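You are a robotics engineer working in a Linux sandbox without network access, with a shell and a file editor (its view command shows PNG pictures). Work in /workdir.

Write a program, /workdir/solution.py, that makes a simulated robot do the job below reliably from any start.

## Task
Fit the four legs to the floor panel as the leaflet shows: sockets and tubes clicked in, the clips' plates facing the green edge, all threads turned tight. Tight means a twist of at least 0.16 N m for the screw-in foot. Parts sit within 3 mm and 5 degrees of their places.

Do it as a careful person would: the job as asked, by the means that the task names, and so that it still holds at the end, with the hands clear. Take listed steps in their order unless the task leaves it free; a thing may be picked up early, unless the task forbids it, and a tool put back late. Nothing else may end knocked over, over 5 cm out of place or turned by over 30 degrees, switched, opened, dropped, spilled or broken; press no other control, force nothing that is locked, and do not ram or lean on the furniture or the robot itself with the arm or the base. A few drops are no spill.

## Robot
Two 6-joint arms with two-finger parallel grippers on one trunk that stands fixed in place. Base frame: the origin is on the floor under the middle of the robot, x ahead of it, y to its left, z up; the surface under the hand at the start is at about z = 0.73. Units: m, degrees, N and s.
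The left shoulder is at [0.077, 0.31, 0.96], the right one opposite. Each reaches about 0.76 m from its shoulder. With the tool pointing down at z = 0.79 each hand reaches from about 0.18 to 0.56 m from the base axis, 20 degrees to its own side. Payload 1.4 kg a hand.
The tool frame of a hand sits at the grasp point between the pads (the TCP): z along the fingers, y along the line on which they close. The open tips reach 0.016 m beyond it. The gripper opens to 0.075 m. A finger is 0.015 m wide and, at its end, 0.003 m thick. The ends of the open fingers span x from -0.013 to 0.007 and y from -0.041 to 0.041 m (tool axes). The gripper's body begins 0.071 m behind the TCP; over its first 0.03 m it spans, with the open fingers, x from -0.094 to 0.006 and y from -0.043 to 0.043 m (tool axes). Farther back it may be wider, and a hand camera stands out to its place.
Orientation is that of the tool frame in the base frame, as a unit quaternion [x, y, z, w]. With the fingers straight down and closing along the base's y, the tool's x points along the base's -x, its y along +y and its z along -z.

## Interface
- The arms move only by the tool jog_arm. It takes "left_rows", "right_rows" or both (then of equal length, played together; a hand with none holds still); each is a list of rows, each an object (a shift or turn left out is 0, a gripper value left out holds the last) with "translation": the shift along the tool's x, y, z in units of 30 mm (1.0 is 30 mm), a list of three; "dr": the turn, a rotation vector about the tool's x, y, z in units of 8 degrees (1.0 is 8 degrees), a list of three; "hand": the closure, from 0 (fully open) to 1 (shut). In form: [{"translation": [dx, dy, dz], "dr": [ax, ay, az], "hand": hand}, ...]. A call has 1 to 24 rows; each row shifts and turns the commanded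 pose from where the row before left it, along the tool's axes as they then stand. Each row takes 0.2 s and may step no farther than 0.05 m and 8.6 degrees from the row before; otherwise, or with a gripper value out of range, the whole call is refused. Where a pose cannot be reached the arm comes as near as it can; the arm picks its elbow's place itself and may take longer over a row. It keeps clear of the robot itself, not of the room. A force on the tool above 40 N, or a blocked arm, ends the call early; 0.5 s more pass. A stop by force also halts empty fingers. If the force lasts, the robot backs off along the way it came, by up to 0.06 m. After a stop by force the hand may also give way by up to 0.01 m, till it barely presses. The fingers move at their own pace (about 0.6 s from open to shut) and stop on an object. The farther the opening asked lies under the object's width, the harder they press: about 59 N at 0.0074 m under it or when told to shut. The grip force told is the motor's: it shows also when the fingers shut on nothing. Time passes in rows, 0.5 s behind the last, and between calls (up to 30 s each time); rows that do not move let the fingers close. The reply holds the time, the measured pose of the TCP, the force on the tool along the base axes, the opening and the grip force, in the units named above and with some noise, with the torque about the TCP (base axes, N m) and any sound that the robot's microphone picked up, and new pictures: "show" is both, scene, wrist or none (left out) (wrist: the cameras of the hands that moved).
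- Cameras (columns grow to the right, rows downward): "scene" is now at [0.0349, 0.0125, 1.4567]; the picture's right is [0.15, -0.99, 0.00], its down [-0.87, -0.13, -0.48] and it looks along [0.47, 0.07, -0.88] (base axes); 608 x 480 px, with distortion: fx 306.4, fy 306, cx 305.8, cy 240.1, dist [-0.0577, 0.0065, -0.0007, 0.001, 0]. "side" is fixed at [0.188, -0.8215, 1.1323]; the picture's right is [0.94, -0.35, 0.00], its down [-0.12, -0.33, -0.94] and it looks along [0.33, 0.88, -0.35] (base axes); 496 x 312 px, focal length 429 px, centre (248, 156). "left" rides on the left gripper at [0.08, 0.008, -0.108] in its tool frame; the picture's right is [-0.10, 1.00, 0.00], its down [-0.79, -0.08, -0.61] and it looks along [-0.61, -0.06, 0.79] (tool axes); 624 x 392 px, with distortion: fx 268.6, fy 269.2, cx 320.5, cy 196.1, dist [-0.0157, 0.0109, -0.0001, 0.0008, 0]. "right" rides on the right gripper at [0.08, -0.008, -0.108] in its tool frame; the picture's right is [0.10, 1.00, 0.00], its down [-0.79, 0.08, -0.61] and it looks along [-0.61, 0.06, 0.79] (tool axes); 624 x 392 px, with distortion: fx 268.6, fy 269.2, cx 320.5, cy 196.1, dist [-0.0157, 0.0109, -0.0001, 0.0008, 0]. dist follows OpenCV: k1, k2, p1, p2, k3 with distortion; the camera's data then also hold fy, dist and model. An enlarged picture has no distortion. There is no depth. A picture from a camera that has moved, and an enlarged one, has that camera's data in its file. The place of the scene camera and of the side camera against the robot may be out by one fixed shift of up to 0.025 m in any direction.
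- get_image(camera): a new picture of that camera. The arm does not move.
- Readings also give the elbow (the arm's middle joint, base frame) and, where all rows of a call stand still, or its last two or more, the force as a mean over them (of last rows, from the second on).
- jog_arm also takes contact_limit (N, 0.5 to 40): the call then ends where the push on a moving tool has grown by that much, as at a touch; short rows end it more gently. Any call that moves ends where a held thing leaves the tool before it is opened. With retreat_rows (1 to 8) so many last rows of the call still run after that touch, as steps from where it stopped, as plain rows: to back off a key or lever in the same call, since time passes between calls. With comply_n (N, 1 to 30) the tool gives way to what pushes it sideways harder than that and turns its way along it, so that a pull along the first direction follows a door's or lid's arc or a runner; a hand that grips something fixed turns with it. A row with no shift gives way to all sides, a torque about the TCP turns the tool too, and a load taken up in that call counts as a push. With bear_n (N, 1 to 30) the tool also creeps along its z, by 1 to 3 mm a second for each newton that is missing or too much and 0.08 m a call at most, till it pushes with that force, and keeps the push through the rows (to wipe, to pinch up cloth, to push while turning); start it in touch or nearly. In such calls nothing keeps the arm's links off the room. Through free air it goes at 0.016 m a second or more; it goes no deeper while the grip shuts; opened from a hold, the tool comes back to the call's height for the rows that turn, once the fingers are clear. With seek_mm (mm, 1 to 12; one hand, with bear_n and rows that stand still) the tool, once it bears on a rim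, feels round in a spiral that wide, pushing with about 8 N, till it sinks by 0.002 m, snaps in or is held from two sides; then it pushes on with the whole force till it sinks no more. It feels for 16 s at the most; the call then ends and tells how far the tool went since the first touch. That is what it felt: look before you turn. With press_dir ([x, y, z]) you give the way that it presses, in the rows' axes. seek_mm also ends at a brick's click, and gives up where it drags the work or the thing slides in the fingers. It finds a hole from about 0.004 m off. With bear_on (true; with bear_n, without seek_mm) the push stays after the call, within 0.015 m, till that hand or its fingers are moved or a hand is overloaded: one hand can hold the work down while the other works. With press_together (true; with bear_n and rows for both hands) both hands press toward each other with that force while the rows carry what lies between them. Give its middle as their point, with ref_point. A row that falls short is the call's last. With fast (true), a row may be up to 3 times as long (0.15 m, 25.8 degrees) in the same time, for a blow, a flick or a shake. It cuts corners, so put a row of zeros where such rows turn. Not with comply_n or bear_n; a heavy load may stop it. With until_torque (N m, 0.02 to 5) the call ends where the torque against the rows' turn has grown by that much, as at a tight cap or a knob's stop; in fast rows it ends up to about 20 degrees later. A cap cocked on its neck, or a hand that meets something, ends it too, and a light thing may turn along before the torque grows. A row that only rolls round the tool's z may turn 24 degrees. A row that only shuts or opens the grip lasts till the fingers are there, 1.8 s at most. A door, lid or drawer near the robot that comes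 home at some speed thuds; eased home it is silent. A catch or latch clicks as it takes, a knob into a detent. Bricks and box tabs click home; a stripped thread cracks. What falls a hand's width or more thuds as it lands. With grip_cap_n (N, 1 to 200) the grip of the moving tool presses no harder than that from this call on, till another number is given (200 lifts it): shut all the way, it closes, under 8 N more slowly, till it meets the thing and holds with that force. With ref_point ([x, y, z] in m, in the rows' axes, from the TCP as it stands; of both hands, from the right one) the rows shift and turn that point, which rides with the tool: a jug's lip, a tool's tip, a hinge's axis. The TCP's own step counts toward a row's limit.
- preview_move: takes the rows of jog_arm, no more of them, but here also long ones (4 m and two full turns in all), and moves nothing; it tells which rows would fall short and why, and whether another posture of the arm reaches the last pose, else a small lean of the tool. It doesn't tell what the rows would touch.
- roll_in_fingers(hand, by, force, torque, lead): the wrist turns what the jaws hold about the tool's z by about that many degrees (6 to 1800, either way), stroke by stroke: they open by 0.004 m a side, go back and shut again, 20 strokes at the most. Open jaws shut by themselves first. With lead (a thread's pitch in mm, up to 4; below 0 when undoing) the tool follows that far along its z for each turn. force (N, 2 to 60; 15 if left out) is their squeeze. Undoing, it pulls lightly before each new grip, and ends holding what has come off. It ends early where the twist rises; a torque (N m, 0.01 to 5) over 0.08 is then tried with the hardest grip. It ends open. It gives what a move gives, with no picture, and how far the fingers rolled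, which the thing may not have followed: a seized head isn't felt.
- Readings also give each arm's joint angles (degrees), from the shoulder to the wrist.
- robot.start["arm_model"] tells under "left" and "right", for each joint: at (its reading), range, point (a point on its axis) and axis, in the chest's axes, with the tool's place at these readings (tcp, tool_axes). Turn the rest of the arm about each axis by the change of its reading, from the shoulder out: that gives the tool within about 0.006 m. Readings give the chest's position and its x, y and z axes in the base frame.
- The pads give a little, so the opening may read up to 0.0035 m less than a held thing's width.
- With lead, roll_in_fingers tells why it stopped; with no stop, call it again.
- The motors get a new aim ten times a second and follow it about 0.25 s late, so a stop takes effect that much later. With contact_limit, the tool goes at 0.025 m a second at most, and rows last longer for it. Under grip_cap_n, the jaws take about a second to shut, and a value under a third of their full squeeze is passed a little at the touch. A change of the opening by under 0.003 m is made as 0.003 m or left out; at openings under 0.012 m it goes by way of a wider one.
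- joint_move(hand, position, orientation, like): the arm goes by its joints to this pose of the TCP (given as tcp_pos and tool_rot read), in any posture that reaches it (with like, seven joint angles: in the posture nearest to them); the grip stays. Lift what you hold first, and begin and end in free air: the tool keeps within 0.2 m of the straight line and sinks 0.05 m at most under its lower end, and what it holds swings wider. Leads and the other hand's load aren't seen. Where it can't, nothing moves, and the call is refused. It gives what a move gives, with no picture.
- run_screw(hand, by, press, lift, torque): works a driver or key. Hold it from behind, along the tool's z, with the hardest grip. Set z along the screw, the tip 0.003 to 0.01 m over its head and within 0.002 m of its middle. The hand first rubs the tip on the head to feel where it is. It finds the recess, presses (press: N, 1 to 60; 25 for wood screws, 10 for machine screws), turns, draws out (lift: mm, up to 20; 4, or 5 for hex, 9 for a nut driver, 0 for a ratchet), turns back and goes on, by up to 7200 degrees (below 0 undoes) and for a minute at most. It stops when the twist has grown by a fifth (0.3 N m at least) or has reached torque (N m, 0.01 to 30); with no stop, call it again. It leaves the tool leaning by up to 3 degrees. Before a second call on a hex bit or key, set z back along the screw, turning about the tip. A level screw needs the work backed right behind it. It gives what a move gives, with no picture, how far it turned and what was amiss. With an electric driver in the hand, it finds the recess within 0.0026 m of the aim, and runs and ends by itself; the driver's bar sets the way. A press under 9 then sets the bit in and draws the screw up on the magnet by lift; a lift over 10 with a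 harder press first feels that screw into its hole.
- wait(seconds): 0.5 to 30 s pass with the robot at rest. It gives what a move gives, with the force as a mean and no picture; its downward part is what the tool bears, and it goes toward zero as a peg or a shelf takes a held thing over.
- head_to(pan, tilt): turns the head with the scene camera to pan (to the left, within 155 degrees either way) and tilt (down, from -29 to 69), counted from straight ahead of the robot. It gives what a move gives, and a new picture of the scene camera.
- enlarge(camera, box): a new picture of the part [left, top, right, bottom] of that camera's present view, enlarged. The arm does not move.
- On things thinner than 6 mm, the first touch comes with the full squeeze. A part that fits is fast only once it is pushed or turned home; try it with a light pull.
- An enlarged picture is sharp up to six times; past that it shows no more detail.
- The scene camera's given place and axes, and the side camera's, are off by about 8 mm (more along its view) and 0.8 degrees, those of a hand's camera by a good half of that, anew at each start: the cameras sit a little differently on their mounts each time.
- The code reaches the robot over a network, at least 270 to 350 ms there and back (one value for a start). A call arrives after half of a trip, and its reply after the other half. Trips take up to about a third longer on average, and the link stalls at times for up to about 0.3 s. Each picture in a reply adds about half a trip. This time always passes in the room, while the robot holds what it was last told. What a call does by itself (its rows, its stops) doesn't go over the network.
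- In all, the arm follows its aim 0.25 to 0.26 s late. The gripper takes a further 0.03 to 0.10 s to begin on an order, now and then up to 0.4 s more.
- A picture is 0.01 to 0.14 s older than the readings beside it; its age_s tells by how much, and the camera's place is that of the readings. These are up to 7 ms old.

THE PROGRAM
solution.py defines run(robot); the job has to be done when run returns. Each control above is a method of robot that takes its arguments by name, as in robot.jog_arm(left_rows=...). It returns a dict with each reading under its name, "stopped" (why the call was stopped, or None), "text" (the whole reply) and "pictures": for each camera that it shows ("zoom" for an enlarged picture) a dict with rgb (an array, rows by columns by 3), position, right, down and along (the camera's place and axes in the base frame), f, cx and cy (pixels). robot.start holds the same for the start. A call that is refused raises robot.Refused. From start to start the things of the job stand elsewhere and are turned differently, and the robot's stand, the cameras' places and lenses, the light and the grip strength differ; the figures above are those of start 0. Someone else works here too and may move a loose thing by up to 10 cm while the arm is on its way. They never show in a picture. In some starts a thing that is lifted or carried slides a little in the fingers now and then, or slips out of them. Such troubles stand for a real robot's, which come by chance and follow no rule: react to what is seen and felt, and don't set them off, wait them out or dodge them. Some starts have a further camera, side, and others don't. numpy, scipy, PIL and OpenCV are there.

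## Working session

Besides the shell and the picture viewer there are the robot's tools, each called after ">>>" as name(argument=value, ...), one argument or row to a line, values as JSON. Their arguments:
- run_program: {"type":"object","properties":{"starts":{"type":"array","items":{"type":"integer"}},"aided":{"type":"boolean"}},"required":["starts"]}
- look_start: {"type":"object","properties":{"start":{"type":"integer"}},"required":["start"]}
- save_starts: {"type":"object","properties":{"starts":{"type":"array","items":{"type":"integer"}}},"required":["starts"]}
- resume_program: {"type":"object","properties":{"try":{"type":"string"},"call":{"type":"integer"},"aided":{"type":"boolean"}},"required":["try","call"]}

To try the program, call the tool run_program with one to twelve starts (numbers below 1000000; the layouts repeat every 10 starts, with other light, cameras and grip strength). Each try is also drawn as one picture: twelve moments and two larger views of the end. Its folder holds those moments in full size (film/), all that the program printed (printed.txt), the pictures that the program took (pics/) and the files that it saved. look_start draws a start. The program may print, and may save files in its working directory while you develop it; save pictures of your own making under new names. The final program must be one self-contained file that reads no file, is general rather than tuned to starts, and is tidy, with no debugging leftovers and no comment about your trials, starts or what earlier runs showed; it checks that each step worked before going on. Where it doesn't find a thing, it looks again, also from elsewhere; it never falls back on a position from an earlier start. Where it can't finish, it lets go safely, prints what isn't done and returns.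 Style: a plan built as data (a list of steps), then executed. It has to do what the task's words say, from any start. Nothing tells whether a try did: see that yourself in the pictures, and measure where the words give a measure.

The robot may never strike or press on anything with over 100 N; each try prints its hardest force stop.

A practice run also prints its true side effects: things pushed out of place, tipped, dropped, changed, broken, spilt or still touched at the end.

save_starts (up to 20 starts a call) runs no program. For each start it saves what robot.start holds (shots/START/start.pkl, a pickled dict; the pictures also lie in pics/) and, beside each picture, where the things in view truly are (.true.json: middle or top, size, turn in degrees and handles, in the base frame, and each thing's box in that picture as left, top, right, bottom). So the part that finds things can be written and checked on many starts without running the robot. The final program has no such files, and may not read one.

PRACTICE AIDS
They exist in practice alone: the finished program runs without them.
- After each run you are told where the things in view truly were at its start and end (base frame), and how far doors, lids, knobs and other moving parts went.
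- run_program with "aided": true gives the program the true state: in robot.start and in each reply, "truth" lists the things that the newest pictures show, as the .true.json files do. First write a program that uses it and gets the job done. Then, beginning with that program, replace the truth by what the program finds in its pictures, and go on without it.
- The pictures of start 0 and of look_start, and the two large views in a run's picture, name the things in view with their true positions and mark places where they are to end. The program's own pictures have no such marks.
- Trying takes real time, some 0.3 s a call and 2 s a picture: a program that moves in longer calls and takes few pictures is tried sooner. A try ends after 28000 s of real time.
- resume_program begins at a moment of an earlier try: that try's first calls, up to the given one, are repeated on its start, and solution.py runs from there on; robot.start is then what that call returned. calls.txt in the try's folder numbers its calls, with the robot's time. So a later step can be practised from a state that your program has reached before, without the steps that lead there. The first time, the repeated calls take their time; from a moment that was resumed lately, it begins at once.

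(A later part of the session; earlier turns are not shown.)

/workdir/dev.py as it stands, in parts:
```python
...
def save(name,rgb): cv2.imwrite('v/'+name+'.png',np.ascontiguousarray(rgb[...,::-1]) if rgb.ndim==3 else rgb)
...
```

View /workdir/runs/029_start2342/film.png

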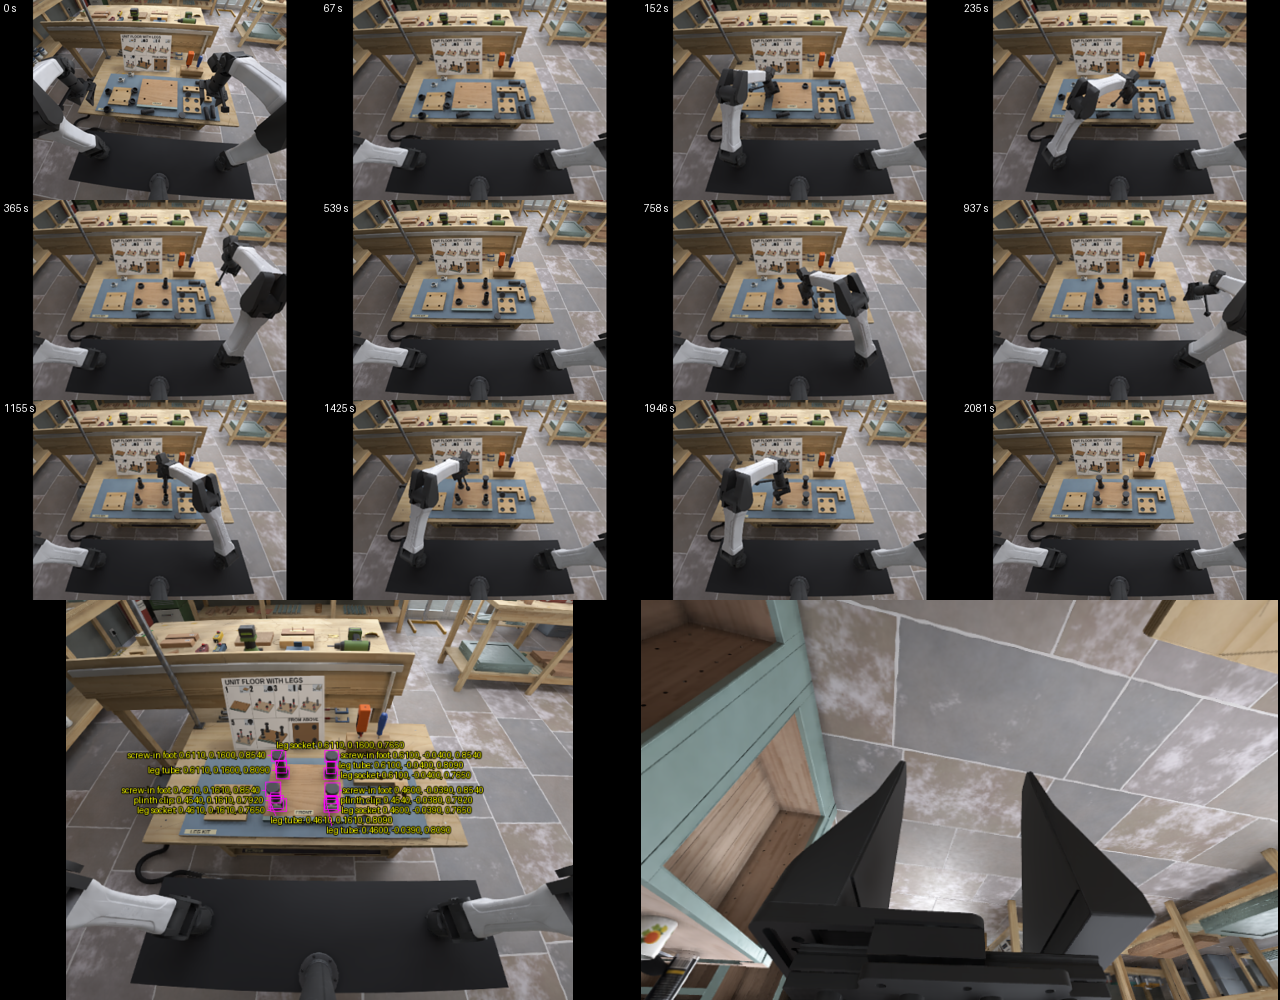

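```bash
cd /workdir && cat fy.py && cat mk.sh && cat exp/opt.py && sed -n 1,294p src/h_work.py
```

```text
from dev import *
import glob
for d in sorted(sum((glob.glob('runs/%s_start*'%r) for r in sys.argv[1:]),[])):
    run=d.split('/')[1]; s=int(run.split('start')[1])%10; O=np.array([PANELS[s][0]-.001,PANELS[s][1],0])
    try: L=load(run,False)
    except Exception as e: print(run,'-'); continue
    out=[]
    for x,y in ((85,-100),(85,100),(-65,-100),(-65,100)):
        first=last=None
        for n,nm,k,r in L:
            if r.get('truth') and r.get('pictures'):
                near=lambda name:[t for t in r['truth'] if name in t['name'] and np.hypot(*((np.array(t['centre'])-O)[:2]*1e3-[x,y]))<15]
                ts=near('foot')
                if ts:
                    t=ts[0]
                    if .8615<t['centre'][2]<.8645: first=t
                    last=t
        if first and last: out.append('%4d z%s'%((first['yaw']-last['yaw']+180)%360-180,last.get('foot_top_z',last['centre'][2])))
    print(run,' | '.join(out))
print(last)
#!/bin/bash
# mk.sh expfile... : build solution.py from src + dev helpers
cd /workdir; cat src/*.py exp/common.py exp/dbg.py "$@" > solution.py; python -m py_compile solution.py
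MOST_TROUBLES=8
# --------------------------------------------------------------------------------------
# Handling the parts
# --------------------------------------------------------------------------------------

SECOND_TRIES = np.array([(0, 0), (0, 0), (1.5, 0), (-1.5, 0), (0, 1.5), (0, -1.5),       # offsets at a hole
                         (2.2, 2.2), (-2.2, -2.2), (2.2, -2.2), (-2.2, 2.2)]) * MM
FIRMEST_PUSH = 37.0                                 # N
FREE_TURN = THREAD_TURN - 130 * DEG                 # so far a foot is turned in long strokes
MOST_ADRIFT = 45                                    # calls after which an arm is parked to make its aim exact again
TIGHT = 0.55                                        # N m: well over what is asked, well under what turns the panel


def stand_off(cell, arm, part, tool, opening):
    """Brings the open hand before a part and looks at it. Returns whether the part is where it was thought to be."""
    if arm.adrift > MOST_ADRIFT:
        cell.park(arm)
    cell.travel_to(arm, tool @ shift(0, 0, -STAND_OFF), opening=min(opening, OPEN), show=True)
    cell.fix(arm, part.leg)
    before = part.pose
    if cell.sight(arm, part):
        return True
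    if part.leg is not None:
        raise Trouble(f"the {part.kind} is not on leg {part.leg + 1} as it should be")
    if part.pose is before:
        cell.bench.parts.remove(part)
        cell.search(cell.wrist_view(arm))
        if cell.bench.missing(part.kind) > 0:
            raise Trouble(f"a {part.kind} is no longer where it was")
    return False


def reach_in(arm, tool, opening):
    """Brings the open fingers round a part. Where they catch on something, they go back and try again."""
    arm.opening = min(opening, OPEN)
    for _ in range(3):
        arm.glide(tool @ shift(0, 0, -0.03))
        arm.settle(tool @ shift(0, 0, -0.03), within=1.2 * MM)
        arm.glide(tool, 0.008)
        if arm.settle(tool, tries=1) < 4.5 * MM:
            return
    raise Trouble(f"the {arm.side} hand does not get where it should")


def check_width(arm, part, grasp):
    if abs(arm.width - grasp.width) > 3.2 * MM:
        raise Trouble(f"the fingers have not shut on the {part.kind} as they should")


def take(cell, arm, part, grasp):
    """Grips a part, and lifts it if it is loose. Returns False, with nothing touched, if the plan no longer fits."""
    bench, loose = cell.bench, part.leg is None
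    options = Options(bench, part.kind, part.pose, [grasp], [arm], part, seated=not loose, step=5)
    hold = inverse(part.pose) @ options.best()[2]

    def entry():
        costs, chosen = weigh_entries(bench, arm, (part.pose @ hold)[None], grasp.width, part, options.lift, 2 * MM)
        room, offset, _ = ENTRIES[chosen[0]]
        return part.pose @ hold @ offset, grasp.width + 2 * room, np.isfinite(costs[0])

    if not stand_off(cell, arm, part, *entry()[:2]):
        return False
    tool, opening, clear = entry()
    if not clear:
        return False
    reach_in(arm, tool, opening)
    left_over = mismatch(inverse(hold), inverse(arm.tool) @ part.pose, PAD)
    arm.grasp(0)
    check_width(arm, part, grasp)
    arm.held, arm.grip = part, turned_about(inverse(hold), PAD, left_over * [1, 0, 1, 0, 1, 0])
    if loose:
        part.state = "held"
        arm.rise(options.lift, rest=0)
    return True


def let_go(cell, arm):
    """Opens the fingers and draws them back."""
    part = arm.held
    arm.relax()
    room = ENTRIES[weigh_entries(cell.bench, arm, arm.tool[None], arm.width, part, 0.0, 2 * MM)[1][0]][0]
    if part.leg is None:
        part.pose, part.state = arm.tool @ arm.grip, "loose"
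    arm.held = None
    arm.grasp(min(arm.width + 2 * room + MM, OPEN))
    arm.draw_back(STAND_OFF, rest=0)


def hover(cell, arm, place, height, leg=None):
    """Carries the held part to a height over its place and looks. Returns how the part is spun about its axis there."""
    kind = arm.held.kind
    for _ in range(3):
        grasp = Grasp(inverse(arm.grip), arm.width)
        tool = Options(cell.bench, kind, place, [grasp], [arm], seated=leg is not None, step=5).best()[2]
        spin = inverse(place) @ tool @ arm.grip
        cell.travel_to(arm, shift(0, 0, height) @ tool, show=True)
        slid = cell.look_in_hand(arm)
        cell.fix(arm, leg)
        if slid < 0.008:
            break
    return spin


def set_down(cell, arm, place):
    """Sets the held part down on a flat top."""
    part, spin = arm.held, hover(cell, arm, place, 0.025)
    tool = place @ spin @ inverse(arm.grip)
    arm.glide(shift(0, 0, 0.006) @ tool, 0.008)
    arm.settle(shift(0, 0, 0.006) @ tool)
    arm.bear(shift(0, 0, -0.001) @ tool, apply(arm.grip, part.shape.middle), 1.0)
    let_go(cell, arm)
    part.pose = shift(*(part.middle - apply(place, part.shape.middle))[:2]) @ place @ spin
    part.shifted, part.hemmed = True, False


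def insert(cell, arm, leg):
    """Puts the held part on its leg, as far as it slides in freely, and keeps hold of it."""
    bench, part = cell.bench, arm.held
    seat = SEATS[part.kind]
    arm.clicked = False
    for offset in SECOND_TRIES:
        spin = hover(cell, arm, bench.seat(part.kind, leg), seat.depth + HOVER, leg)

        def tool(height):
            return shift(*offset, height) @ bench.seat(part.kind, leg) @ spin @ inverse(arm.grip)

        arm.glide(tool(seat.depth + 0.006), 0.008, rest=0)
        arm.settle(tool(seat.depth - MM), apply(arm.grip, EZ * seat.tip), 0.8 * MM, above=0.006, tries=4)
        cell.look_in_hand(arm)
        cell.fix(arm, leg)
        tip = apply(arm.grip, EZ * seat.tip)
        arm.settle(tool(seat.depth - MM), tip, 0.6 * MM, above=0.006, tries=5)
        arm.lower(tip, seat.height + seat.tip + seat.depth - 0.004)
        first = min(seat.depth, 0.022)
        arm.bear(tool(seat.depth - first), tip, 4.0)
        if apply(arm.tool, tip)[2] - seat.tip - seat.height < seat.depth - 0.65 * first:
            if first < seat.depth:
                arm.bear(tool(0), tip, 2.0)
            if apply(arm.tool, tip)[2] - seat.tip - seat.height < 0.008:
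                part.pose, part.state, part.leg = bench.seat(part.kind, leg) @ spin, "placed", leg
                return
        arm.bear(tool(seat.depth + 0.015), tip, 0.0)
    raise Trouble(f"the {part.kind} does not go onto leg {leg + 1}")


def carry_out(cell, move, leg):
    if take(cell, move.arm, move.part, move.grasp):
        if move.place is None:
            insert(cell, move.arm, leg)
        else:
            set_down(cell, move.arm, move.place)


def bring(cell, kind, leg, dither):
    """Sees to it that a part of this kind is on the leg. Returns it, and the arm that still holds it, if any."""
    for count in range(8):
        part = cell.bench.on_leg(kind, leg)
        if part:
            return part, next((arm for arm in cell.arms.values() if arm.held is part), None)
        cell.sweep(kind)
        carry_out(cell, plan_next(cell, kind, leg, dither + max(0, count - 2)), leg)
    raise Trouble(f"no {kind} has got to leg {leg + 1}")


def take_on_leg(cell, part, dither):
    """Grips a part that is on its leg, with the arm and grasp that suit best for bringing it home."""
    bench, grasps = cell.bench, PLATE_PINCHES if part.kind == "clip" else GRASPS[part.kind]
    for _ in range(3):
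        now, home = (Options(bench, part.kind, place, grasps, list(cell.arms.values()), part, seated=True)
                     for place in (part.pose, bench.seat(part.kind, part.leg)))
        arm, grasp, _ = now.best((cell.random.uniform(0, dither, now.cost.shape) + 8 * np.isinf(home.cost))[..., None])
        if take(cell, arm, part, grasp):
            return arm
    raise Trouble(f"no hand has room to grip the {part.kind} on leg {part.leg + 1}")


# --------------------------------------------------------------------------------------
# The steps of the leaflet
# --------------------------------------------------------------------------------------

def press_home(arm):
    """Pushes the held part down in short pushes, each harder than the last, till it clicks."""
    part = arm.held
    tip = apply(arm.grip, EZ * SEATS[part.kind].tip)
    give = abs(arm.bearing(tip) / STIFFNESS).max()
    steady, firmest = min(12.0, 7 * DEG / give), min(FIRMEST_PUSH, MOST_DEFLECTION / give)
    try:
        arm.push(tip, np.linspace(4, steady, 4))
        for force in np.linspace(steady, firmest, int((firmest - steady) / 3) + 2)[1:]:
            if not arm.clicked:
                with contextlib.suppress(Blocked):
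                    arm.push(tip, [force, force, steady, steady])
    except Hemmed as trouble:
        print(f"While pressing a {part.kind} home: {trouble}.")
    finally:
        if arm.clicked:
            part.state = "fitted"
    arm.push(tip, np.linspace(steady * arm.load.any(), 0, 3))


def click_in(cell, kind, leg, dither):
    part, arm = bring(cell, kind, leg, dither)
    if arm:
        if arm.clicked or firmest_push(arm.side, arm.q) > 20:
            press_home(arm)
        let_go(cell, arm)
    if part.state != "fitted":
        arm = take_on_leg(cell, part, dither)
        arm.clicked = False
        press_home(arm)
        let_go(cell, arm)
    if part.state != "fitted":
        raise Trouble(f"the {kind} on leg {leg + 1} has not clicked")
    part.pose = cell.bench.seat(kind, leg)


def slide_on(cell, kind, leg, dither):
    """Slides a clip down its tube and turns its plate toward the green edge."""
    bench = cell.bench
    clip, arm = bring(cell, kind, leg, dither)
    if arm:
        let_go(cell, arm)
        cell.fix(arm, leg)
        if not cell.sight(arm, clip):
            raise Trouble(f"the clip is not on leg {leg + 1} as it should be")
    for _ in range(4):
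        if bench.looks_home(clip, 2.5 * DEG):
            clip.state = "fitted"
            return
        arm = take_on_leg(cell, clip, dither)
        turn_clip(cell, arm)
        let_go(cell, arm)
    raise Trouble(f"the clip on leg {leg + 1} does not face the green edge")


def turn_clip(cell, arm):
    """Turns a clip, held by its plate, about its tube toward the green edge, as far as the hand can go."""
    bench, clip = cell.bench, arm.held
    clip.pose = arm.tool @ arm.grip
    askew = bench.askew(clip)
    turns = np.linspace(askew, 0, int(abs(askew) / (4 * DEG)) + 2)[1:]
    poses = bench.seat("clip", clip.leg) @ pose(rot(turns[:, None] * EZ))
    way_out = np.array([shift(0, 0, -back) for back in (0, 0.012, 0.03, STAND_OFF)])
    q, room = arm.model.joints(poses @ inverse(arm.grip) @ way_out[:, None])
    gap = bench.gap(*arm.balls(q, arm.width + 0.008, loaded=False), [clip]).min(0)
    count = int(np.append((room[0] > 2 * DEG) & (room[1] > 0) & (gap > 2 * MM), False).argmin())
    if count:
        arm.follow(q[0, :count])
        clip.pose = poses[count - 1]


def screw_in(cell, kind, leg, dither):
    """Turns a foot into its tube, stroke by stroke; long strokes at first, then short steps till the twist is felt."""
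    bench = cell.bench
    foot, arm = bring(cell, kind, leg, dither)
    if arm:
        let_go(cell, arm)
    arm, grasp, first, last = plan_strokes(cell, foot, dither)
    opening = grasp.width + 0.014

    def tool(spin, turned):
        sunk = THREAD_PITCH * min(turned, THREAD_TURN) / (2 * np.pi)
        return bench.seat(kind, leg) @ pose(rot(EZ * spin), -EZ * sunk) @ grasp.tool

    def arc(start, end, screwing):
        spins = np.linspace(start, end, int(abs(end - start) / (7.5 * DEG)) + 2)[1:]
        return arm.model.joints(np.array([tool(spin, foot.turned + screwing * (start - spin)) for spin in spins]))[0]

    spin = (first + last) / 2
    stand_off(cell, arm, foot, tool(spin, foot.turned), opening)
    seen = (SEATS[kind].height - foot.pose[2, 3]) / THREAD_PITCH * 2 * np.pi
    foot.turned = np.clip(foot.turned, seen - 240 * DEG, max(seen, 0) + 240 * DEG)
    reach_in(arm, tool(spin, foot.turned), opening)
    arm.held, twist, stopped_at = foot, 0.0, -np.inf
    while foot.turned < THREAD_TURN + 540 * DEG:
        arm.grasp(0, 25 if foot.turned < FREE_TURN - (first - last) else 40)
        check_width(arm, foot, grasp)
        while spin > last + DEG and twist < TIGHT:
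            step = min(spin - last, 3 * DEG if twist > 0.15 else np.clip(FREE_TURN - foot.turned, 10 * DEG, 60 * DEG))
            arm.follow(arc(spin, spin - step, True))
            spin, foot.turned = spin - step, foot.turned + step
            twist = arm.twist()
        if twist >= TIGHT:
            if foot.turned - stopped_at < 20 * DEG:     # it has stopped at the same place with a fresh grip
                foot.pose, foot.state = tool(0, THREAD_TURN) @ inverse(grasp.tool), "fitted"
                let_go(cell, arm)
                return
            twist, stopped_at = TIGHT / 2, foot.turned
            arm.relax()
        arm.grasp(opening)
        arm.follow(arc(spin, first, False))
        spin = first
    raise Trouble(f"the foot on leg {leg + 1} does not get tight")
```

```bash
cd /workdir && cat src/i_main.py && for s in runs/028_start* runs/029_start*; do echo "== $s"; cat $s/printed.txt; done
```

```text
# --------------------------------------------------------------------------------------
# The plan and its execution
# --------------------------------------------------------------------------------------

MOST_TRIES = 8                                      # at one step


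def set_up(cell, dither):
    cell.find_board()
    cell.survey()
    for arm in reversed(cell.arms.values()):
        cell.calibrate(arm)


def make_room(cell, dither):
    for _ in range(6):
        move = plan_making_room(cell)
        if move is None:
            return
        carry_out(cell, move, None)


def inspect(cell, dither):
    cell.survey()


def clear_hand(cell, arm):
    """After a failure: sets down or lets go of what the hand holds, and draws the hand back."""
    part = arm.held
    if part and part.state == "held" and arm.width > 0.012:
        arm.relax()
        arm.rise(max(0.9 - arm.tool[2, 3], 0))
        cell.look_in_hand(arm)
        set_down(cell, arm, plan_rest(cell, arm))
    elif abs(arm.goal - park_joints(arm.side)).max() > DEG:
        arm.relax()
        arm.held = None
        if part and part.state == "held":
            cell.bench.parts.remove(part)
        if arm.opening == 0:
            arm.grasp(min(max(arm.width, 0.035) + 0.014, OPEN))
        arm.draw_back(STAND_OFF)


def put_down_anywhere(cell, arm):
    """Lowers what the hand holds till it touches something, and opens."""
    part, arm.held = arm.held, None
    if part in cell.bench.parts and part.state == "held":
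        cell.bench.parts.remove(part)
        with contextlib.suppress(Trouble):
            arm.rise(min(0, BOARD_TOP + 0.012 - arm.tool[2, 3]), contact_limit=8)
    arm.grasp(min(arm.width + 0.014, OPEN))
    arm.draw_back(STAND_OFF)


def recover(cell):
    """Empties and parks both hands."""
    for arm in sorted(cell.arms.values(), key=lambda arm: -abs(arm.goal - park_joints(arm.side)).max()):
        for way_out in (clear_hand, clear_hand, put_down_anywhere):
            try:
                way_out(cell, arm)
                cell.park(arm)
                break
            except cell.setbacks as trouble:
                print(f"While clearing the {arm.side} hand: {trouble}.")


@dataclass
class Step:
    text: str
    action: callable
    part: tuple = ()                                # the kind and the leg, in a step that fits a part
    passed: bool = False
    tries: int = 0

    def done(self, cell):
        return cell.bench is not None and cell.bench.fitted(*self.part) if self.part else self.passed


def make_plan():
    def steps(action, kind, words):
        return [Step(words.format(leg + 1), action, (k, leg)) for k, leg in ORDER if k == kind]

    return [Step("find the kit and learn where the hands are", set_up),
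            *steps(click_in, "socket", "click in the socket of leg {}"),
            Step("move parts that the legs would hem in", make_room),
            *steps(click_in, "tube", "click in the tube of leg {}"),
            *steps(slide_on, "clip", "slide a clip onto leg {}, its plate toward the green edge"),
            *steps(screw_in, "foot", "screw in the foot of leg {} till it is tight"),
            Step("park the hands and inspect the work", inspect)]


def execute(cell, plan):
    """Does the first step that is not done, again and again; after a failure the bench is surveyed anew."""
    unsure = False
    while True:
        step = next((step for step in plan if not step.done(cell)), None)
        if step is None or step.tries >= MOST_TRIES:
            return
        try:
            if unsure and plan[0].passed:
                cell.survey()
            else:
                plan[-1].passed = False
                step.action(cell, *step.part, dither=1.5 * max(0, step.tries - 1))
                step.passed, step.tries = True, step.tries + 1
            unsure = False
        except cell.setbacks as trouble:
            print(f"While trying to {step.text}: {trouble}.")
            step.tries, unsure = step.tries + 1, True
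            if cell.bench:
                recover(cell)


def run(robot):
    cell, plan = Cell(robot), make_plan()
    try:
        execute(cell, plan)
    finally:
        if cell.bench:
            recover(cell)
        left = [step.text for step in plan if not step.done(cell)]
        print("Not done: " + "; ".join(left) + "." if left else "All four legs are fitted.")
== runs/028_start1000
All four legs are fitted.
== runs/028_start1111
All four legs are fitted.
== runs/028_start1222
All four legs are fitted.
== runs/028_start1333
All four legs are fitted.
== runs/028_start1444
While trying to click in the tube of leg 4: the hand has no room for that grasp.
All four legs are fitted.
== runs/028_start1555
All four legs are fitted.
== runs/029_start1666
While trying to click in the tube of leg 3: a tube is no longer where it was.
While pressing a tube home: the left arm stopped: row 3 (row 3: the arm would meet the robot's body; short by 0.005 m and 1.0 degrees).
All four legs are fitted.
== runs/029_start1777
All four legs are fitted.
== runs/029_start1888
While trying to slide a clip onto leg 4, its plate toward the green edge: a clip is no longer where it was.
All four legs are fitted.
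== runs/029_start1999
All four legs are fitted.
== runs/029_start2342
While trying to click in the socket of leg 3: the left arm stopped: stopped in row 5 (left hand): the held thing left the tool; the commanded pose is now the measured one.
While trying to click in the tube of leg 3: the tube is not on leg 3 as it should be.
While trying to click in the tube of leg 3: the tube on leg 3 has not clicked.
While trying to click in the tube of leg 3: the tube on leg 3 has not clicked.
While trying to click in the tube of leg 3: the tube is not on leg 3 as it should be.
While trying to click in the tube of leg 3: the tube is not on leg 3 as it should be.
All four legs are fitted.
== runs/029_start2566
All four legs are fitted.
```

```bash
cd /workdir && python fy.py 026 027 2>&1 | tail -20; ls runs/029_start2342/pics | wc -l; ls runs/029_start2342/pics | grep png | tr '\n' ' ' | head -c 5000; echo; cat runs/029_start2342/pics/$(ls runs/029_start2342/pics | grep json | head -1)
```

```text
026_start60    2 z[0.834, 0.873] |    1 z[0.834, 0.873] |    1 z[0.834, 0.873] |    2 z[0.834, 0.873]
026_start63    1 z[0.834, 0.873] |    1 z[0.834, 0.873] |    1 z[0.834, 0.873] |    0 z[0.834, 0.873]
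026_start64    1 z[0.834, 0.873] |    0 z[0.834, 0.873] |    0 z[0.834, 0.873] |    1 z[0.834, 0.873]
026_start65    1 z[0.834, 0.873] |    1 z[0.834, 0.873] |    1 z[0.834, 0.873] |   61 z[0.834, 0.873]
026_start66    1 z[0.834, 0.873] |   16 z[0.834, 0.873] |   16 z[0.834, 0.873] |    2 z[0.834, 0.873]
026_start67   16 z[0.834, 0.873] |    0 z[0.834, 0.873] |    0 z[0.834, 0.873] |    0 z[0.834, 0.873]
026_start68    1 z[0.834, 0.873] |    0 z[0.834, 0.873] |    1 z[0.834, 0.873] |    0 z[0.834, 0.873]
026_start69    3 z[0.834, 0.873] |    0 z[0.834, 0.873] |    1 z[0.834, 0.873] |    0 z[0.834, 0.873]
027_start70    0 z[0.834, 0.873] |   -1 z[0.834, 0.873] |    0 z[0.834, 0.873] |    0 z[0.834, 0.873]
027_start71    0 z[0.834, 0.873] |    0 z[0.834, 0.873] |    0 z[0.834, 0.873] |    0 z[0.834, 0.873]
027_start72    0 z[0.834, 0.873] |   -1 z[0.834, 0.873] |    0 z[0.834, 0.873] |    1 z[0.834, 0.873]
027_start73    0 z[0.834, 0.873] |    0 z[0.834, 0.873] |    0 z[0.834, 0.873] |    0 z[0.834, 0.873]
027_start74    0 z[0.834, 0.873] |    0 z[0.834, 0.873] |    0 z[0.834, 0.873] |    0 z[0.834, 0.873]
027_start76    1 z[0.834, 0.873] |    1 z[0.834, 0.873] |    2 z[0.834, 0.873] |   16 z[0.834, 0.873]
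027_start78    1 z[0.834, 0.873] |    0 z[0.834, 0.873] |    0 z[0.834, 0.873] |    1 z[0.834, 0.873]
027_start79    0 z[0.834, 0.873] |   35 z[0.834, 0.873] |    0 z[0.834, 0.873] |   15 z[0.834, 0.873]
{'name': 'screw-in foot', 'centre': [0.358, 0.21, 0.854], 'size': [0.048, 0.048, 0.039], 'yaw': 30.0, 'tilt': 0, 'foot_top_z': [0.834, 0.873]}
414
000_left.png 000_right.png 000_scene.png 000_side.png 003_scene.png 004_scene.png 005_zoom.png 006_zoom.png 007_zoom.png 008_zoom.png 009_zoom.png 010_zoom.png 011_zoom.png 012_zoom.png 013_right.png 015_right.png 016_right.png 018_right.png 022_left.png 024_left.png 025_left.png 027_left.png 035_right.png 037_zoom.png 038_right.png 039_zoom.png 046_right.png 047_zoom.png 055_right.png 056_zoom.png 076_left.png 078_zoom.png 085_left.png 086_zoom.png 090_left.png 091_zoom.png 1057_scene.png 1058_zoom.png 1059_zoom.png 105_left.png 1060_zoom.png 1061_zoom.png 1062_zoom.png 1063_zoom.png 1064_zoom.png 1065_zoom.png 106_zoom.png 120_scene.png 121_zoom.png 122_zoom.png 123_zoom.png 124_zoom.png 125_zoom.png 126_zoom.png 127_zoom.png 128_zoom.png 129_left.png 131_zoom.png 136_left.png 138_zoom.png 141_left.png 142_zoom.png 156_left.png 158_zoom.png 164_left.png 165_zoom.png 169_left.png 170_zoom.png 182_right.png 183_zoom.png 193_right.png 195_zoom.png 201_right.png 202_zoom.png 223_left.png 224_zoom.png 236_left.png 237_zoom.png 244_left.png 245_zoom.png 260_right.png 261_zoom.png 271_right.png 272_zoom.png 275_right.png 276_zoom.png 304_right.png 305_zoom.png 311_scene.png 312_zoom.png 313_zoom.png 314_zoom.png 315_zoom.png 316_zoom.png 317_zoom.png 318_zoom.png 319_zoom.png 321_right.png 322_zoom.png 349_scene.png 350_zoom.png 351_zoom.png 352_zoom.png 353_zoom.png 354_zoom.png 355_zoom.png 356_zoom.png 357_zoom.png 358_right.png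 359_zoom.png 383_scene.png 384_zoom.png 385_zoom.png 386_zoom.png 387_zoom.png 388_zoom.png 389_zoom.png 390_zoom.png 391_zoom.png 392_right.png 393_zoom.png 398_scene.png 399_zoom.png 400_zoom.png 401_zoom.png 402_zoom.png 403_zoom.png 404_zoom.png 405_zoom.png 406_zoom.png 408_right.png 409_zoom.png 414_scene.png 415_zoom.png 416_zoom.png 417_zoom.png 418_zoom.png 419_zoom.png 420_zoom.png 421_zoom.png 422_zoom.png 424_right.png 425_zoom.png 441_right.png 442_zoom.png 450_right.png 451_zoom.png 462_right.png 463_zoom.png 472_right.png 473_zoom.png 479_right.png 480_zoom.png 497_left.png 498_zoom.png 508_left.png 509_zoom.png 512_left.png 513_zoom.png 521_left.png 522_zoom.png 529_right.png 530_zoom.png 543_left.png 544_zoom.png 549_left.png 550_zoom.png 559_left.png 560_zoom.png 568_left.png 569_zoom.png 575_left.png 576_zoom.png 586_left.png 587_zoom.png 591_right.png 592_zoom.png 598_right.png 599_zoom.png 605_right.png 606_zoom.png 617_right.png 618_zoom.png 727_left.png 729_zoom.png 736_left.png 737_zoom.png 743_left.png 744_zoom.png 753_left.png 754_zoom.png 846_right.png 847_zoom.png 853_right.png 854_zoom.png 860_right.png 861_zoom.png 871_right.png 872_zoom.png 952_left.png 954_zoom.png 960_left.png 961_zoom.png 967_left.png 968_zoom.png 975_left.png 976_zoom.png 
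{"position": [0.2044, 0.444, 1.0632], "right": [0.0864, 0.9963, 0.0008], "down": [0.7947, -0.0694, 0.6031], "along": [0.6009, -0.0515, -0.7977], "f": 268.6, "cx": 320.5, "cy": 196.1, "fy": 269.2, "dist": [-0.0157, 0.0109, -0.0001, 0.0008, 0], "model": "radial", "age_s": 0.027}
```

```bash
cd /workdir && awk '{printf "%s:%s:%s ", $1,int($2),substr($4,1,1)} END{print ""}' runs/029_start2342/calls.txt | cut -c1-7000
```

```text
1:1:j 2:3:j 3:5:h 4:6:h 5:7:e 6:7:e 7:8:e 8:8:e 9:9:e 10:9:e 11:10:e 12:11:e 13:29:j 14:32:j 15:37:j 16:40:j 17:45:j 18:46:j 19:50:j 20:54:j 21:58:j 22:62:j 23:67:j 24:68:j 25:70:j 26:74:j 27:78:j 28:82:j 29:83:e 30:85:j 31:86:e 32:88:j 33:90:j 34:92:j 35:94:j 36:98:j 37:99:e 38:100:j 39:102:j 40:103:j 41:105:j 42:106:j 43:108:j 44:108:e 45:110:j 46:112:j 47:114:j 48:115:j 49:117:j 50:119:j 51:120:j 52:122:j 53:124:j 54:126:j 55:129:j 56:133:j 57:134:j 58:135:j 59:140:j 60:144:j 61:144:e 62:146:j 63:148:j 64:150:j 65:151:j 66:153:j 67:157:j 68:158:e 69:159:j 70:161:j 71:162:j 72:162:e 73:164:j 74:166:j 75:167:j 76:169:j 77:171:j 78:172:j 79:174:j 80:175:j 81:177:j 82:179:j 83:181:j 84:185:j 85:185:e 86:187:j 87:189:j 88:191:j 89:192:j 90:194:j 91:196:j 92:197:j 93:199:j 94:202:j 95:206:j 96:207:j 97:209:h 98:209:e 99:210:e 100:210:e 101:211:e 102:211:e 103:212:e 104:213:e 105:213:e 106:222:j 107:222:e 108:224:j 109:226:j 110:228:j 111:230:j 112:234:j 113:235:e 114:236:j 115:238:j 116:239:j 117:240:e 118:241:j 119:243:j 120:245:j 121:247:j 122:248:j 123:250:j 124:252:j 125:253:j 126:255:j 127:256:j 128:258:j 129:260:j 130:265:j 131:266:e 132:267:j 133:269:j 134:271:j 135:273:j 136:275:j 137:278:j 138:279:e 139:280:j 140:282:j 141:283:j 142:284:e 143:285:j 144:287:j 145:289:j 146:291:j 147:292:j 148:294:j 149:295:j 150:298:j 151:303:j 152:304:j 153:309:j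 154:309:e 155:311:j 156:312:j 157:314:j 158:316:j 159:317:j 160:319:j 161:321:j 162:325:j 163:328:j 164:328:e 165:330:j 166:331:j 167:333:j 168:334:j 169:336:j 170:337:j 171:338:e 172:339:j 173:341:j 174:342:j 175:344:j 176:345:j 177:347:j 178:349:j 179:351:j 180:353:j 181:354:j 182:356:j 183:357:j 184:360:j 185:365:j 186:370:j 187:371:j 188:372:j 189:376:j 190:379:j 191:380:e 192:382:j 193:384:j 194:385:j 195:387:j 196:389:j 197:390:j 198:392:j 199:394:j 200:395:j 201:397:j 202:403:j 203:403:e 204:405:j 205:406:j 206:408:j 207:409:j 208:411:j 209:412:j 210:413:e 211:414:j 212:416:j 213:418:j 214:420:j 215:422:j 216:423:j 217:425:j 218:426:j 219:428:j 220:430:j 221:434:j 222:438:j 223:439:j 224:444:j 225:444:e 226:446:j 227:448:j 228:449:j 229:451:j 230:453:j 231:454:j 232:456:j 233:460:j 234:463:j 235:463:e 236:466:j 237:467:j 238:468:j 239:469:e 240:471:j 241:473:j 242:474:j 243:476:j 244:477:j 245:479:j 246:481:j 247:483:j 248:485:j 249:486:j 250:489:j 251:491:j 252:493:j 253:495:j 254:498:j 255:500:j 256:502:j 257:504:j 258:505:j 259:507:j 260:509:j 261:514:j 262:518:j 263:519:j 264:523:j 265:526:j 266:527:e 267:529:j 268:532:j 269:536:j 270:537:j 271:539:h 272:539:e 273:540:e 274:540:e 275:541:e 276:541:e 277:542:e 278:542:e 279:543:e 280:552:j 281:556:j 282:556:e 283:559:j 284:560:j 285:561:j 286:564:j 287:565:j 288:567:j 289:568:j 290:570:j 291:572:j 292:573:j 293:575:j 294:577:j 295:579:j 296:581:j 297:583:j 298:585:j 299:587:j 300:588:j 301:590:j 302:592:j 303:594:j 304:596:j 305:601:j 306:602:j 307:603:h 308:604:e 309:604:e 310:605:e 311:605:e 312:606:e 313:607:e 314:607:e 315:608:e 316:618:j 317:619:e 318:621:j 319:622:j 320:624:j 321:626:j 322:628:j 323:629:j 324:631:j 325:633:j 326:634:j 327:637:j 328:639:j 329:641:j 330:642:j 331:644:j 332:646:j 333:647:j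 334:649:j 335:651:j 336:653:j 337:655:j 338:660:j 339:661:j 340:662:h 341:663:e 342:664:e 343:664:e 344:665:e 345:665:e 346:666:e 347:666:e 348:667:e 349:676:j 350:677:e 351:679:j 352:682:j 353:686:j 354:687:j 355:689:h 356:689:e 357:690:e 358:690:e 359:691:e 360:691:e 361:692:e 362:692:e 363:693:e 364:702:j 365:706:j 366:706:e 367:708:j 368:711:j 369:716:j 370:717:j 371:718:h 372:719:e 373:719:e 374:720:e 375:720:e 376:721:e 377:721:e 378:722:e 379:722:e 380:732:j 381:736:j 382:736:e 383:739:j 384:741:j 385:742:j 386:744:j 387:745:j 388:747:j 389:749:j 390:750:j 391:752:j 392:754:j 393:756:j 394:757:j 395:759:j 396:761:j 397:768:j 398:769:e 399:771:j 400:772:j 401:774:j 402:776:j 403:777:j 404:779:j 405:781:j 406:785:j 407:785:e 408:788:j 409:789:j 410:790:j 411:792:j 412:794:j 413:795:j 414:797:j 415:799:j 416:803:j 417:807:j 418:808:e 419:810:j 420:811:j 421:813:j 422:815:j 423:816:j 424:818:j 425:820:j 426:825:j 427:829:j 428:829:e 429:831:j 430:832:j 431:834:j 432:835:j 433:837:j 434:838:j 435:839:e 436:841:j 437:843:j 438:845:j 439:847:j 440:849:j 441:850:j 442:852:j 443:854:j 444:855:j 445:858:j 446:860:j 447:865:j 448:869:j 449:870:j 450:874:j 451:878:j 452:879:e 453:880:j 454:882:j 455:883:j 456:885:j 457:887:j 458:889:j 459:891:j 460:894:j 461:898:j 462:899:e 463:900:j 464:902:j 465:903:j 466:904:e 467:906:j 468:908:j 469:911:j 470:913:j 471:914:j 472:916:j 473:918:j 474:920:j 475:920:e 476:925:j 477:930:j 478:931:j 479:932:j 480:937:j 481:941:j 482:942:e 483:943:j 484:945:j 485:947:j 486:949:j 487:950:j 488:952:j 489:953:j 490:955:j 491:960:j 492:964:j 493:965:j 494:969:j 495:972:j 496:973:e 497:975:j 498:977:j 499:979:j 500:981:j 501:985:j 502:985:e 503:987:j 504:989:j 505:990:j 506:992:j 507:994:j 508:996:j 509:998:j 510:1002:j 511:1003:e 512:1005:j 513:1006:j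 514:1008:j 515:1010:j 516:1011:j 517:1013:j 518:1017:j 519:1020:j 520:1021:e 521:1022:j 522:1024:j 523:1025:j 524:1027:j 525:1028:j 526:1030:j 527:1030:e 528:1032:j 529:1034:j 530:1036:j 531:1039:j 532:1041:j 533:1042:j 534:1044:j 535:1046:j 536:1047:j 537:1048:e 538:1053:j 539:1054:j 540:1058:j 541:1061:j 542:1062:e 543:1064:j 544:1066:j 545:1067:j 546:1069:j 547:1071:j 548:1076:j 549:1076:e 550:1078:j 551:1079:j 552:1081:j 553:1082:j 554:1084:j 555:1085:j 556:1086:e 557:1088:j 558:1089:j 559:1091:j 560:1093:j 561:1094:j 562:1096:j 563:1097:j 564:1099:j 565:1101:j 566:1103:j 567:1104:e 568:1106:j 569:1108:j 570:1110:j 571:1112:j 572:1114:j 573:1117:j 574:1119:j 575:1122:j 576:1124:j 577:1127:j 578:1129:j 579:1132:j 580:1134:j 581:1137:j 582:1139:j 583:1142:j 584:1144:j 585:1147:j 586:1149:j 587:1150:j 588:1153:j 589:1155:j 590:1158:j 591:1160:j 592:1163:j 593:1165:j 594:1169:j 595:1171:j 596:1174:j 597:1176:j 598:1179:j 599:1181:j 600:1184:j 601:1186:j 602:1189:j 603:1191:j 604:1194:j 605:1196:j 606:1199:j 607:1202:j 608:1203:j 609:1206:j 610:1208:j 611:1211:j 612:1213:j 613:1216:j 614:1218:j 615:1221:j 616:1224:j 617:1225:j 618:1228:j 619:1230:j 620:1233:j 621:1235:j 622:1237:j 623:1240:j 624:1242:j 625:1245:j 626:1247:j 627:1249:j 628:1252:j 629:1254:j 630:1257:j 631:1259:j 632:1262:j 633:1264:j 634:1267:j 635:1269:j 636:1272:j 637:1274:j 638:1277:j 639:1279:j 640:1281:j 641:1283:j 642:1285:j 643:1286:j 644:1288:j 645:1291:j 646:1293:j 647:1294:j 648:1296:j 649:1298:j 650:1299:j 651:1301:j 652:1303:j 653:1304:j 654:1308:j 655:1310:j 656:1311:j 657:1313:j 658:1315:j 659:1316:j 660:1318:j 661:1319:j 662:1320:j 663:1322:j 664:1325:j 665:1326:j 666:1328:j 667:1329:j 668:1331:j 669:1334:j 670:1339:j 671:1340:j 672:1345:j 673:1350:j 674:1350:e 675:1352:j 676:1354:j 677:1356:j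 678:1358:j 679:1359:j 680:1363:j 681:1366:j 682:1367:e 683:1368:j 684:1370:j 685:1371:j 686:1373:j 687:1374:j 688:1375:j 689:1376:e 690:1378:j 691:1379:j 692:1381:j 693:1383:j 694:1384:j 695:1386:j 696:1387:j 697:1390
```

```bash
cd /workdir && python - <<'E'
from PIL import Image, ImageDraw
d='runs/029_start2342/pics/'
names=['272_zoom','276_zoom','305_zoom','322_zoom','359_zoom','393_zoom','409_zoom','425_zoom','304_right','321_right','392_right','424_right']
W,H=420,320
im=Image.new('RGB',(W*4,H*3))
for i,n in enumerate(names):
    a=Image.open(d+n+'.png').convert('RGB'); a.thumbnail((W,H)); im.paste(a,((i%4)*W,(i//4)*H)); ImageDraw.Draw(im).text(((i%4)*W+4,(i//4)*H+4),n,fill=(255,255,0))
im.save('/tmp/m2342.png')
E
sed -n '/def sight/,/^    def [a-z_]*(/p' src/f_move.py; grep -n "def " src/f_move.py src/g_plan.py src/d_world.py
```

```text
    def sight(self, arm, part):
        """Finds a part's exact pose with the hand's camera. Returns whether it is about where it was thought to be."""
        loose, view = part.leg is None, self.close_view(arm, part)
        carriers = [self.bench.on_leg(kind, part.leg) for kind in SNAP_IN if not loose]
        self.hide_parts(view, [part, *carriers], norm(part.middle - view.eye))
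        if not loose and len(Edges(view, part.shape, part.pose, MM).hit) < 35:      # hidden by what is above it
            return True
        if loose:
            doubt = spread([0.003, 0.003, 0.002], [3, 3, 10])
            steps = [(x, y, 0, 0, 0, turn * DEG)
                     for x, y, turn in corners((-0.007, 0, 0.007), (-0.007, 0, 0.007), (-12, 0, 12))]
        else:
            doubt = spread([0.0015, 0.0015, 0.003], [2, 2, 6])
            steps = [(0, 0, z, 0, 0, turn * DEG) for z in (-0.006, 0, 0.006) for turn in range(-24, 25, 12)]
        found = fit_widely(part.shape, view, part.pose, doubt, apply(part.pose, part.shape.middle * loose), steps, 0.7)
        if part.kind == "tube" and loose:
            found = right_way_round(view, found, doubt)
        if found.edges.support < 0.45:
            return False
        slide = rested(part.shape, found.pose, view.eye, self.bench.panel) @ inverse(found.pose)
        if loose and 1.5 * MM < norm(slide[:3, 3]) < 7 * MM:    # it lies on the woodwork, so the hand is that far off
            found.pose, arm.model.local = slide @ found.pose, slide @ arm.model.local
        change, part.pose = mismatch(part.pose, found.pose, part.middle), found.pose
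        return norm(change[:3]) < 0.009 and norm(change[3:]) < 12 * DEG

    def look_in_hand(self, arm):
src/f_move.py:5:def park_joints(side):
src/f_move.py:14:def gap_between(centres, radii, others, other_radii):
src/f_move.py:22:    def __init__(self, robot):
src/f_move.py:30:    def other(self, arm):
src/f_move.py:35:    def _way(self, arm, stops, width):
src/f_move.py:48:    def _climb(self, arm, q, width):
src/f_move.py:58:    def _detours(self, arm, q, width):
src/f_move.py:60:        def raised(joints):
src/f_move.py:76:    def route(self, arm, q, width):
src/f_move.py:98:    def travel(self, arm, q, opening=None, **options):
src/f_move.py:107:    def travel_to(self, arm, T, **options):
src/f_move.py:114:    def park(self, arm):
src/f_move.py:123:    def hide_hand(self, view, arm):
src/f_move.py:129:    def hide_parts(self, view, keep=(), within=np.inf):
src/f_move.py:137:    def wrist_view(self, arm):
src/f_move.py:144:    def close_view(self, arm, part):
src/f_move.py:154:    def fix_mount(self, arm):
src/f_move.py:165:    def fix(self, arm, leg=None):
src/f_move.py:197:    def sight(self, arm, part):
src/f_move.py:222:    def look_in_hand(self, arm):
src/f_move.py:242:    def look_down(self, arm, x, y, lean=0, turn=0, tilt=0, reach=None):
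src/f_move.py:254:    def calibrate(self, arm):
src/f_move.py:269:    def find_board(self):
src/f_move.py:290:    def head_view(self, pan, tilt):
src/f_move.py:311:    def check_legs(self, view):
src/f_move.py:329:    def search(self, view, last_seen=()):
src/f_move.py:340:    def survey(self):
src/f_move.py:363:    def sweep(self, kind):
src/g_plan.py:23:    def lean(self):
src/g_plan.py:28:def grasps_of(kind, *groups):
src/g_plan.py:62:def spins_of(kind, step):
src/g_plan.py:66:def torque_per_newton(side, q):
src/g_plan.py:71:def firmest_push(side, q):
src/g_plan.py:75:def weigh_entries(bench, arm, tools, width, part, lift, slack=0.0):
src/g_plan.py:111:    def __init__(self, bench, kind, place, grasps, arms, part=None, seated=False, step=15):
src/g_plan.py:135:    def add(self, cost):
src/g_plan.py:139:    def check(self, a, g):
src/g_plan.py:147:    def best(self, bias=0.0):
src/g_plan.py:159:def resting_places(bench, kind, lying):
src/g_plan.py:196:def cheapest_chain(sources, stations, goal, bias, direct):
src/g_plan.py:228:def plan_move(cell, parts, leg, dither=0.0, now=None, then=None):
src/g_plan.py:251:def plan_making_room(cell):
src/g_plan.py:263:def plan_next(cell, kind, leg, dither):
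src/g_plan.py:285:def plan_rest(cell, arm):
src/g_plan.py:296:def plan_strokes(cell, foot, dither):
src/d_world.py:19:def hand_balls(width):
src/d_world.py:24:def hand_pieces(width):
src/d_world.py:32:def link_balls(joints):
src/d_world.py:39:def slab(x0, x1, y0, y1, top, bottom=0.68):
src/d_world.py:79:    def shape(self):
src/d_world.py:83:    def middle(self):
src/d_world.py:87:    def pieces(self):
src/d_world.py:94:    def __init__(self, base):
src/d_world.py:100:    def move_panel(self, T):
src/d_world.py:106:    def seat(self, kind, leg):
src/d_world.py:109:    def on_leg(self, kind, leg):
src/d_world.py:112:    def loose(self, kind):
src/d_world.py:115:    def ahead(self, kind, berth=0.0):
src/d_world.py:123:    def fitted(self, kind, leg):
src/d_world.py:127:    def askew(self, clip):
src/d_world.py:132:    def looks_home(self, part, askew):
src/d_world.py:136:    def missing(self, kind):
src/d_world.py:140:    def on_panel(self, point):
src/d_world.py:144:    def gap(self, centres, radii, skip=(), most=0.06, woodwork=True):
```

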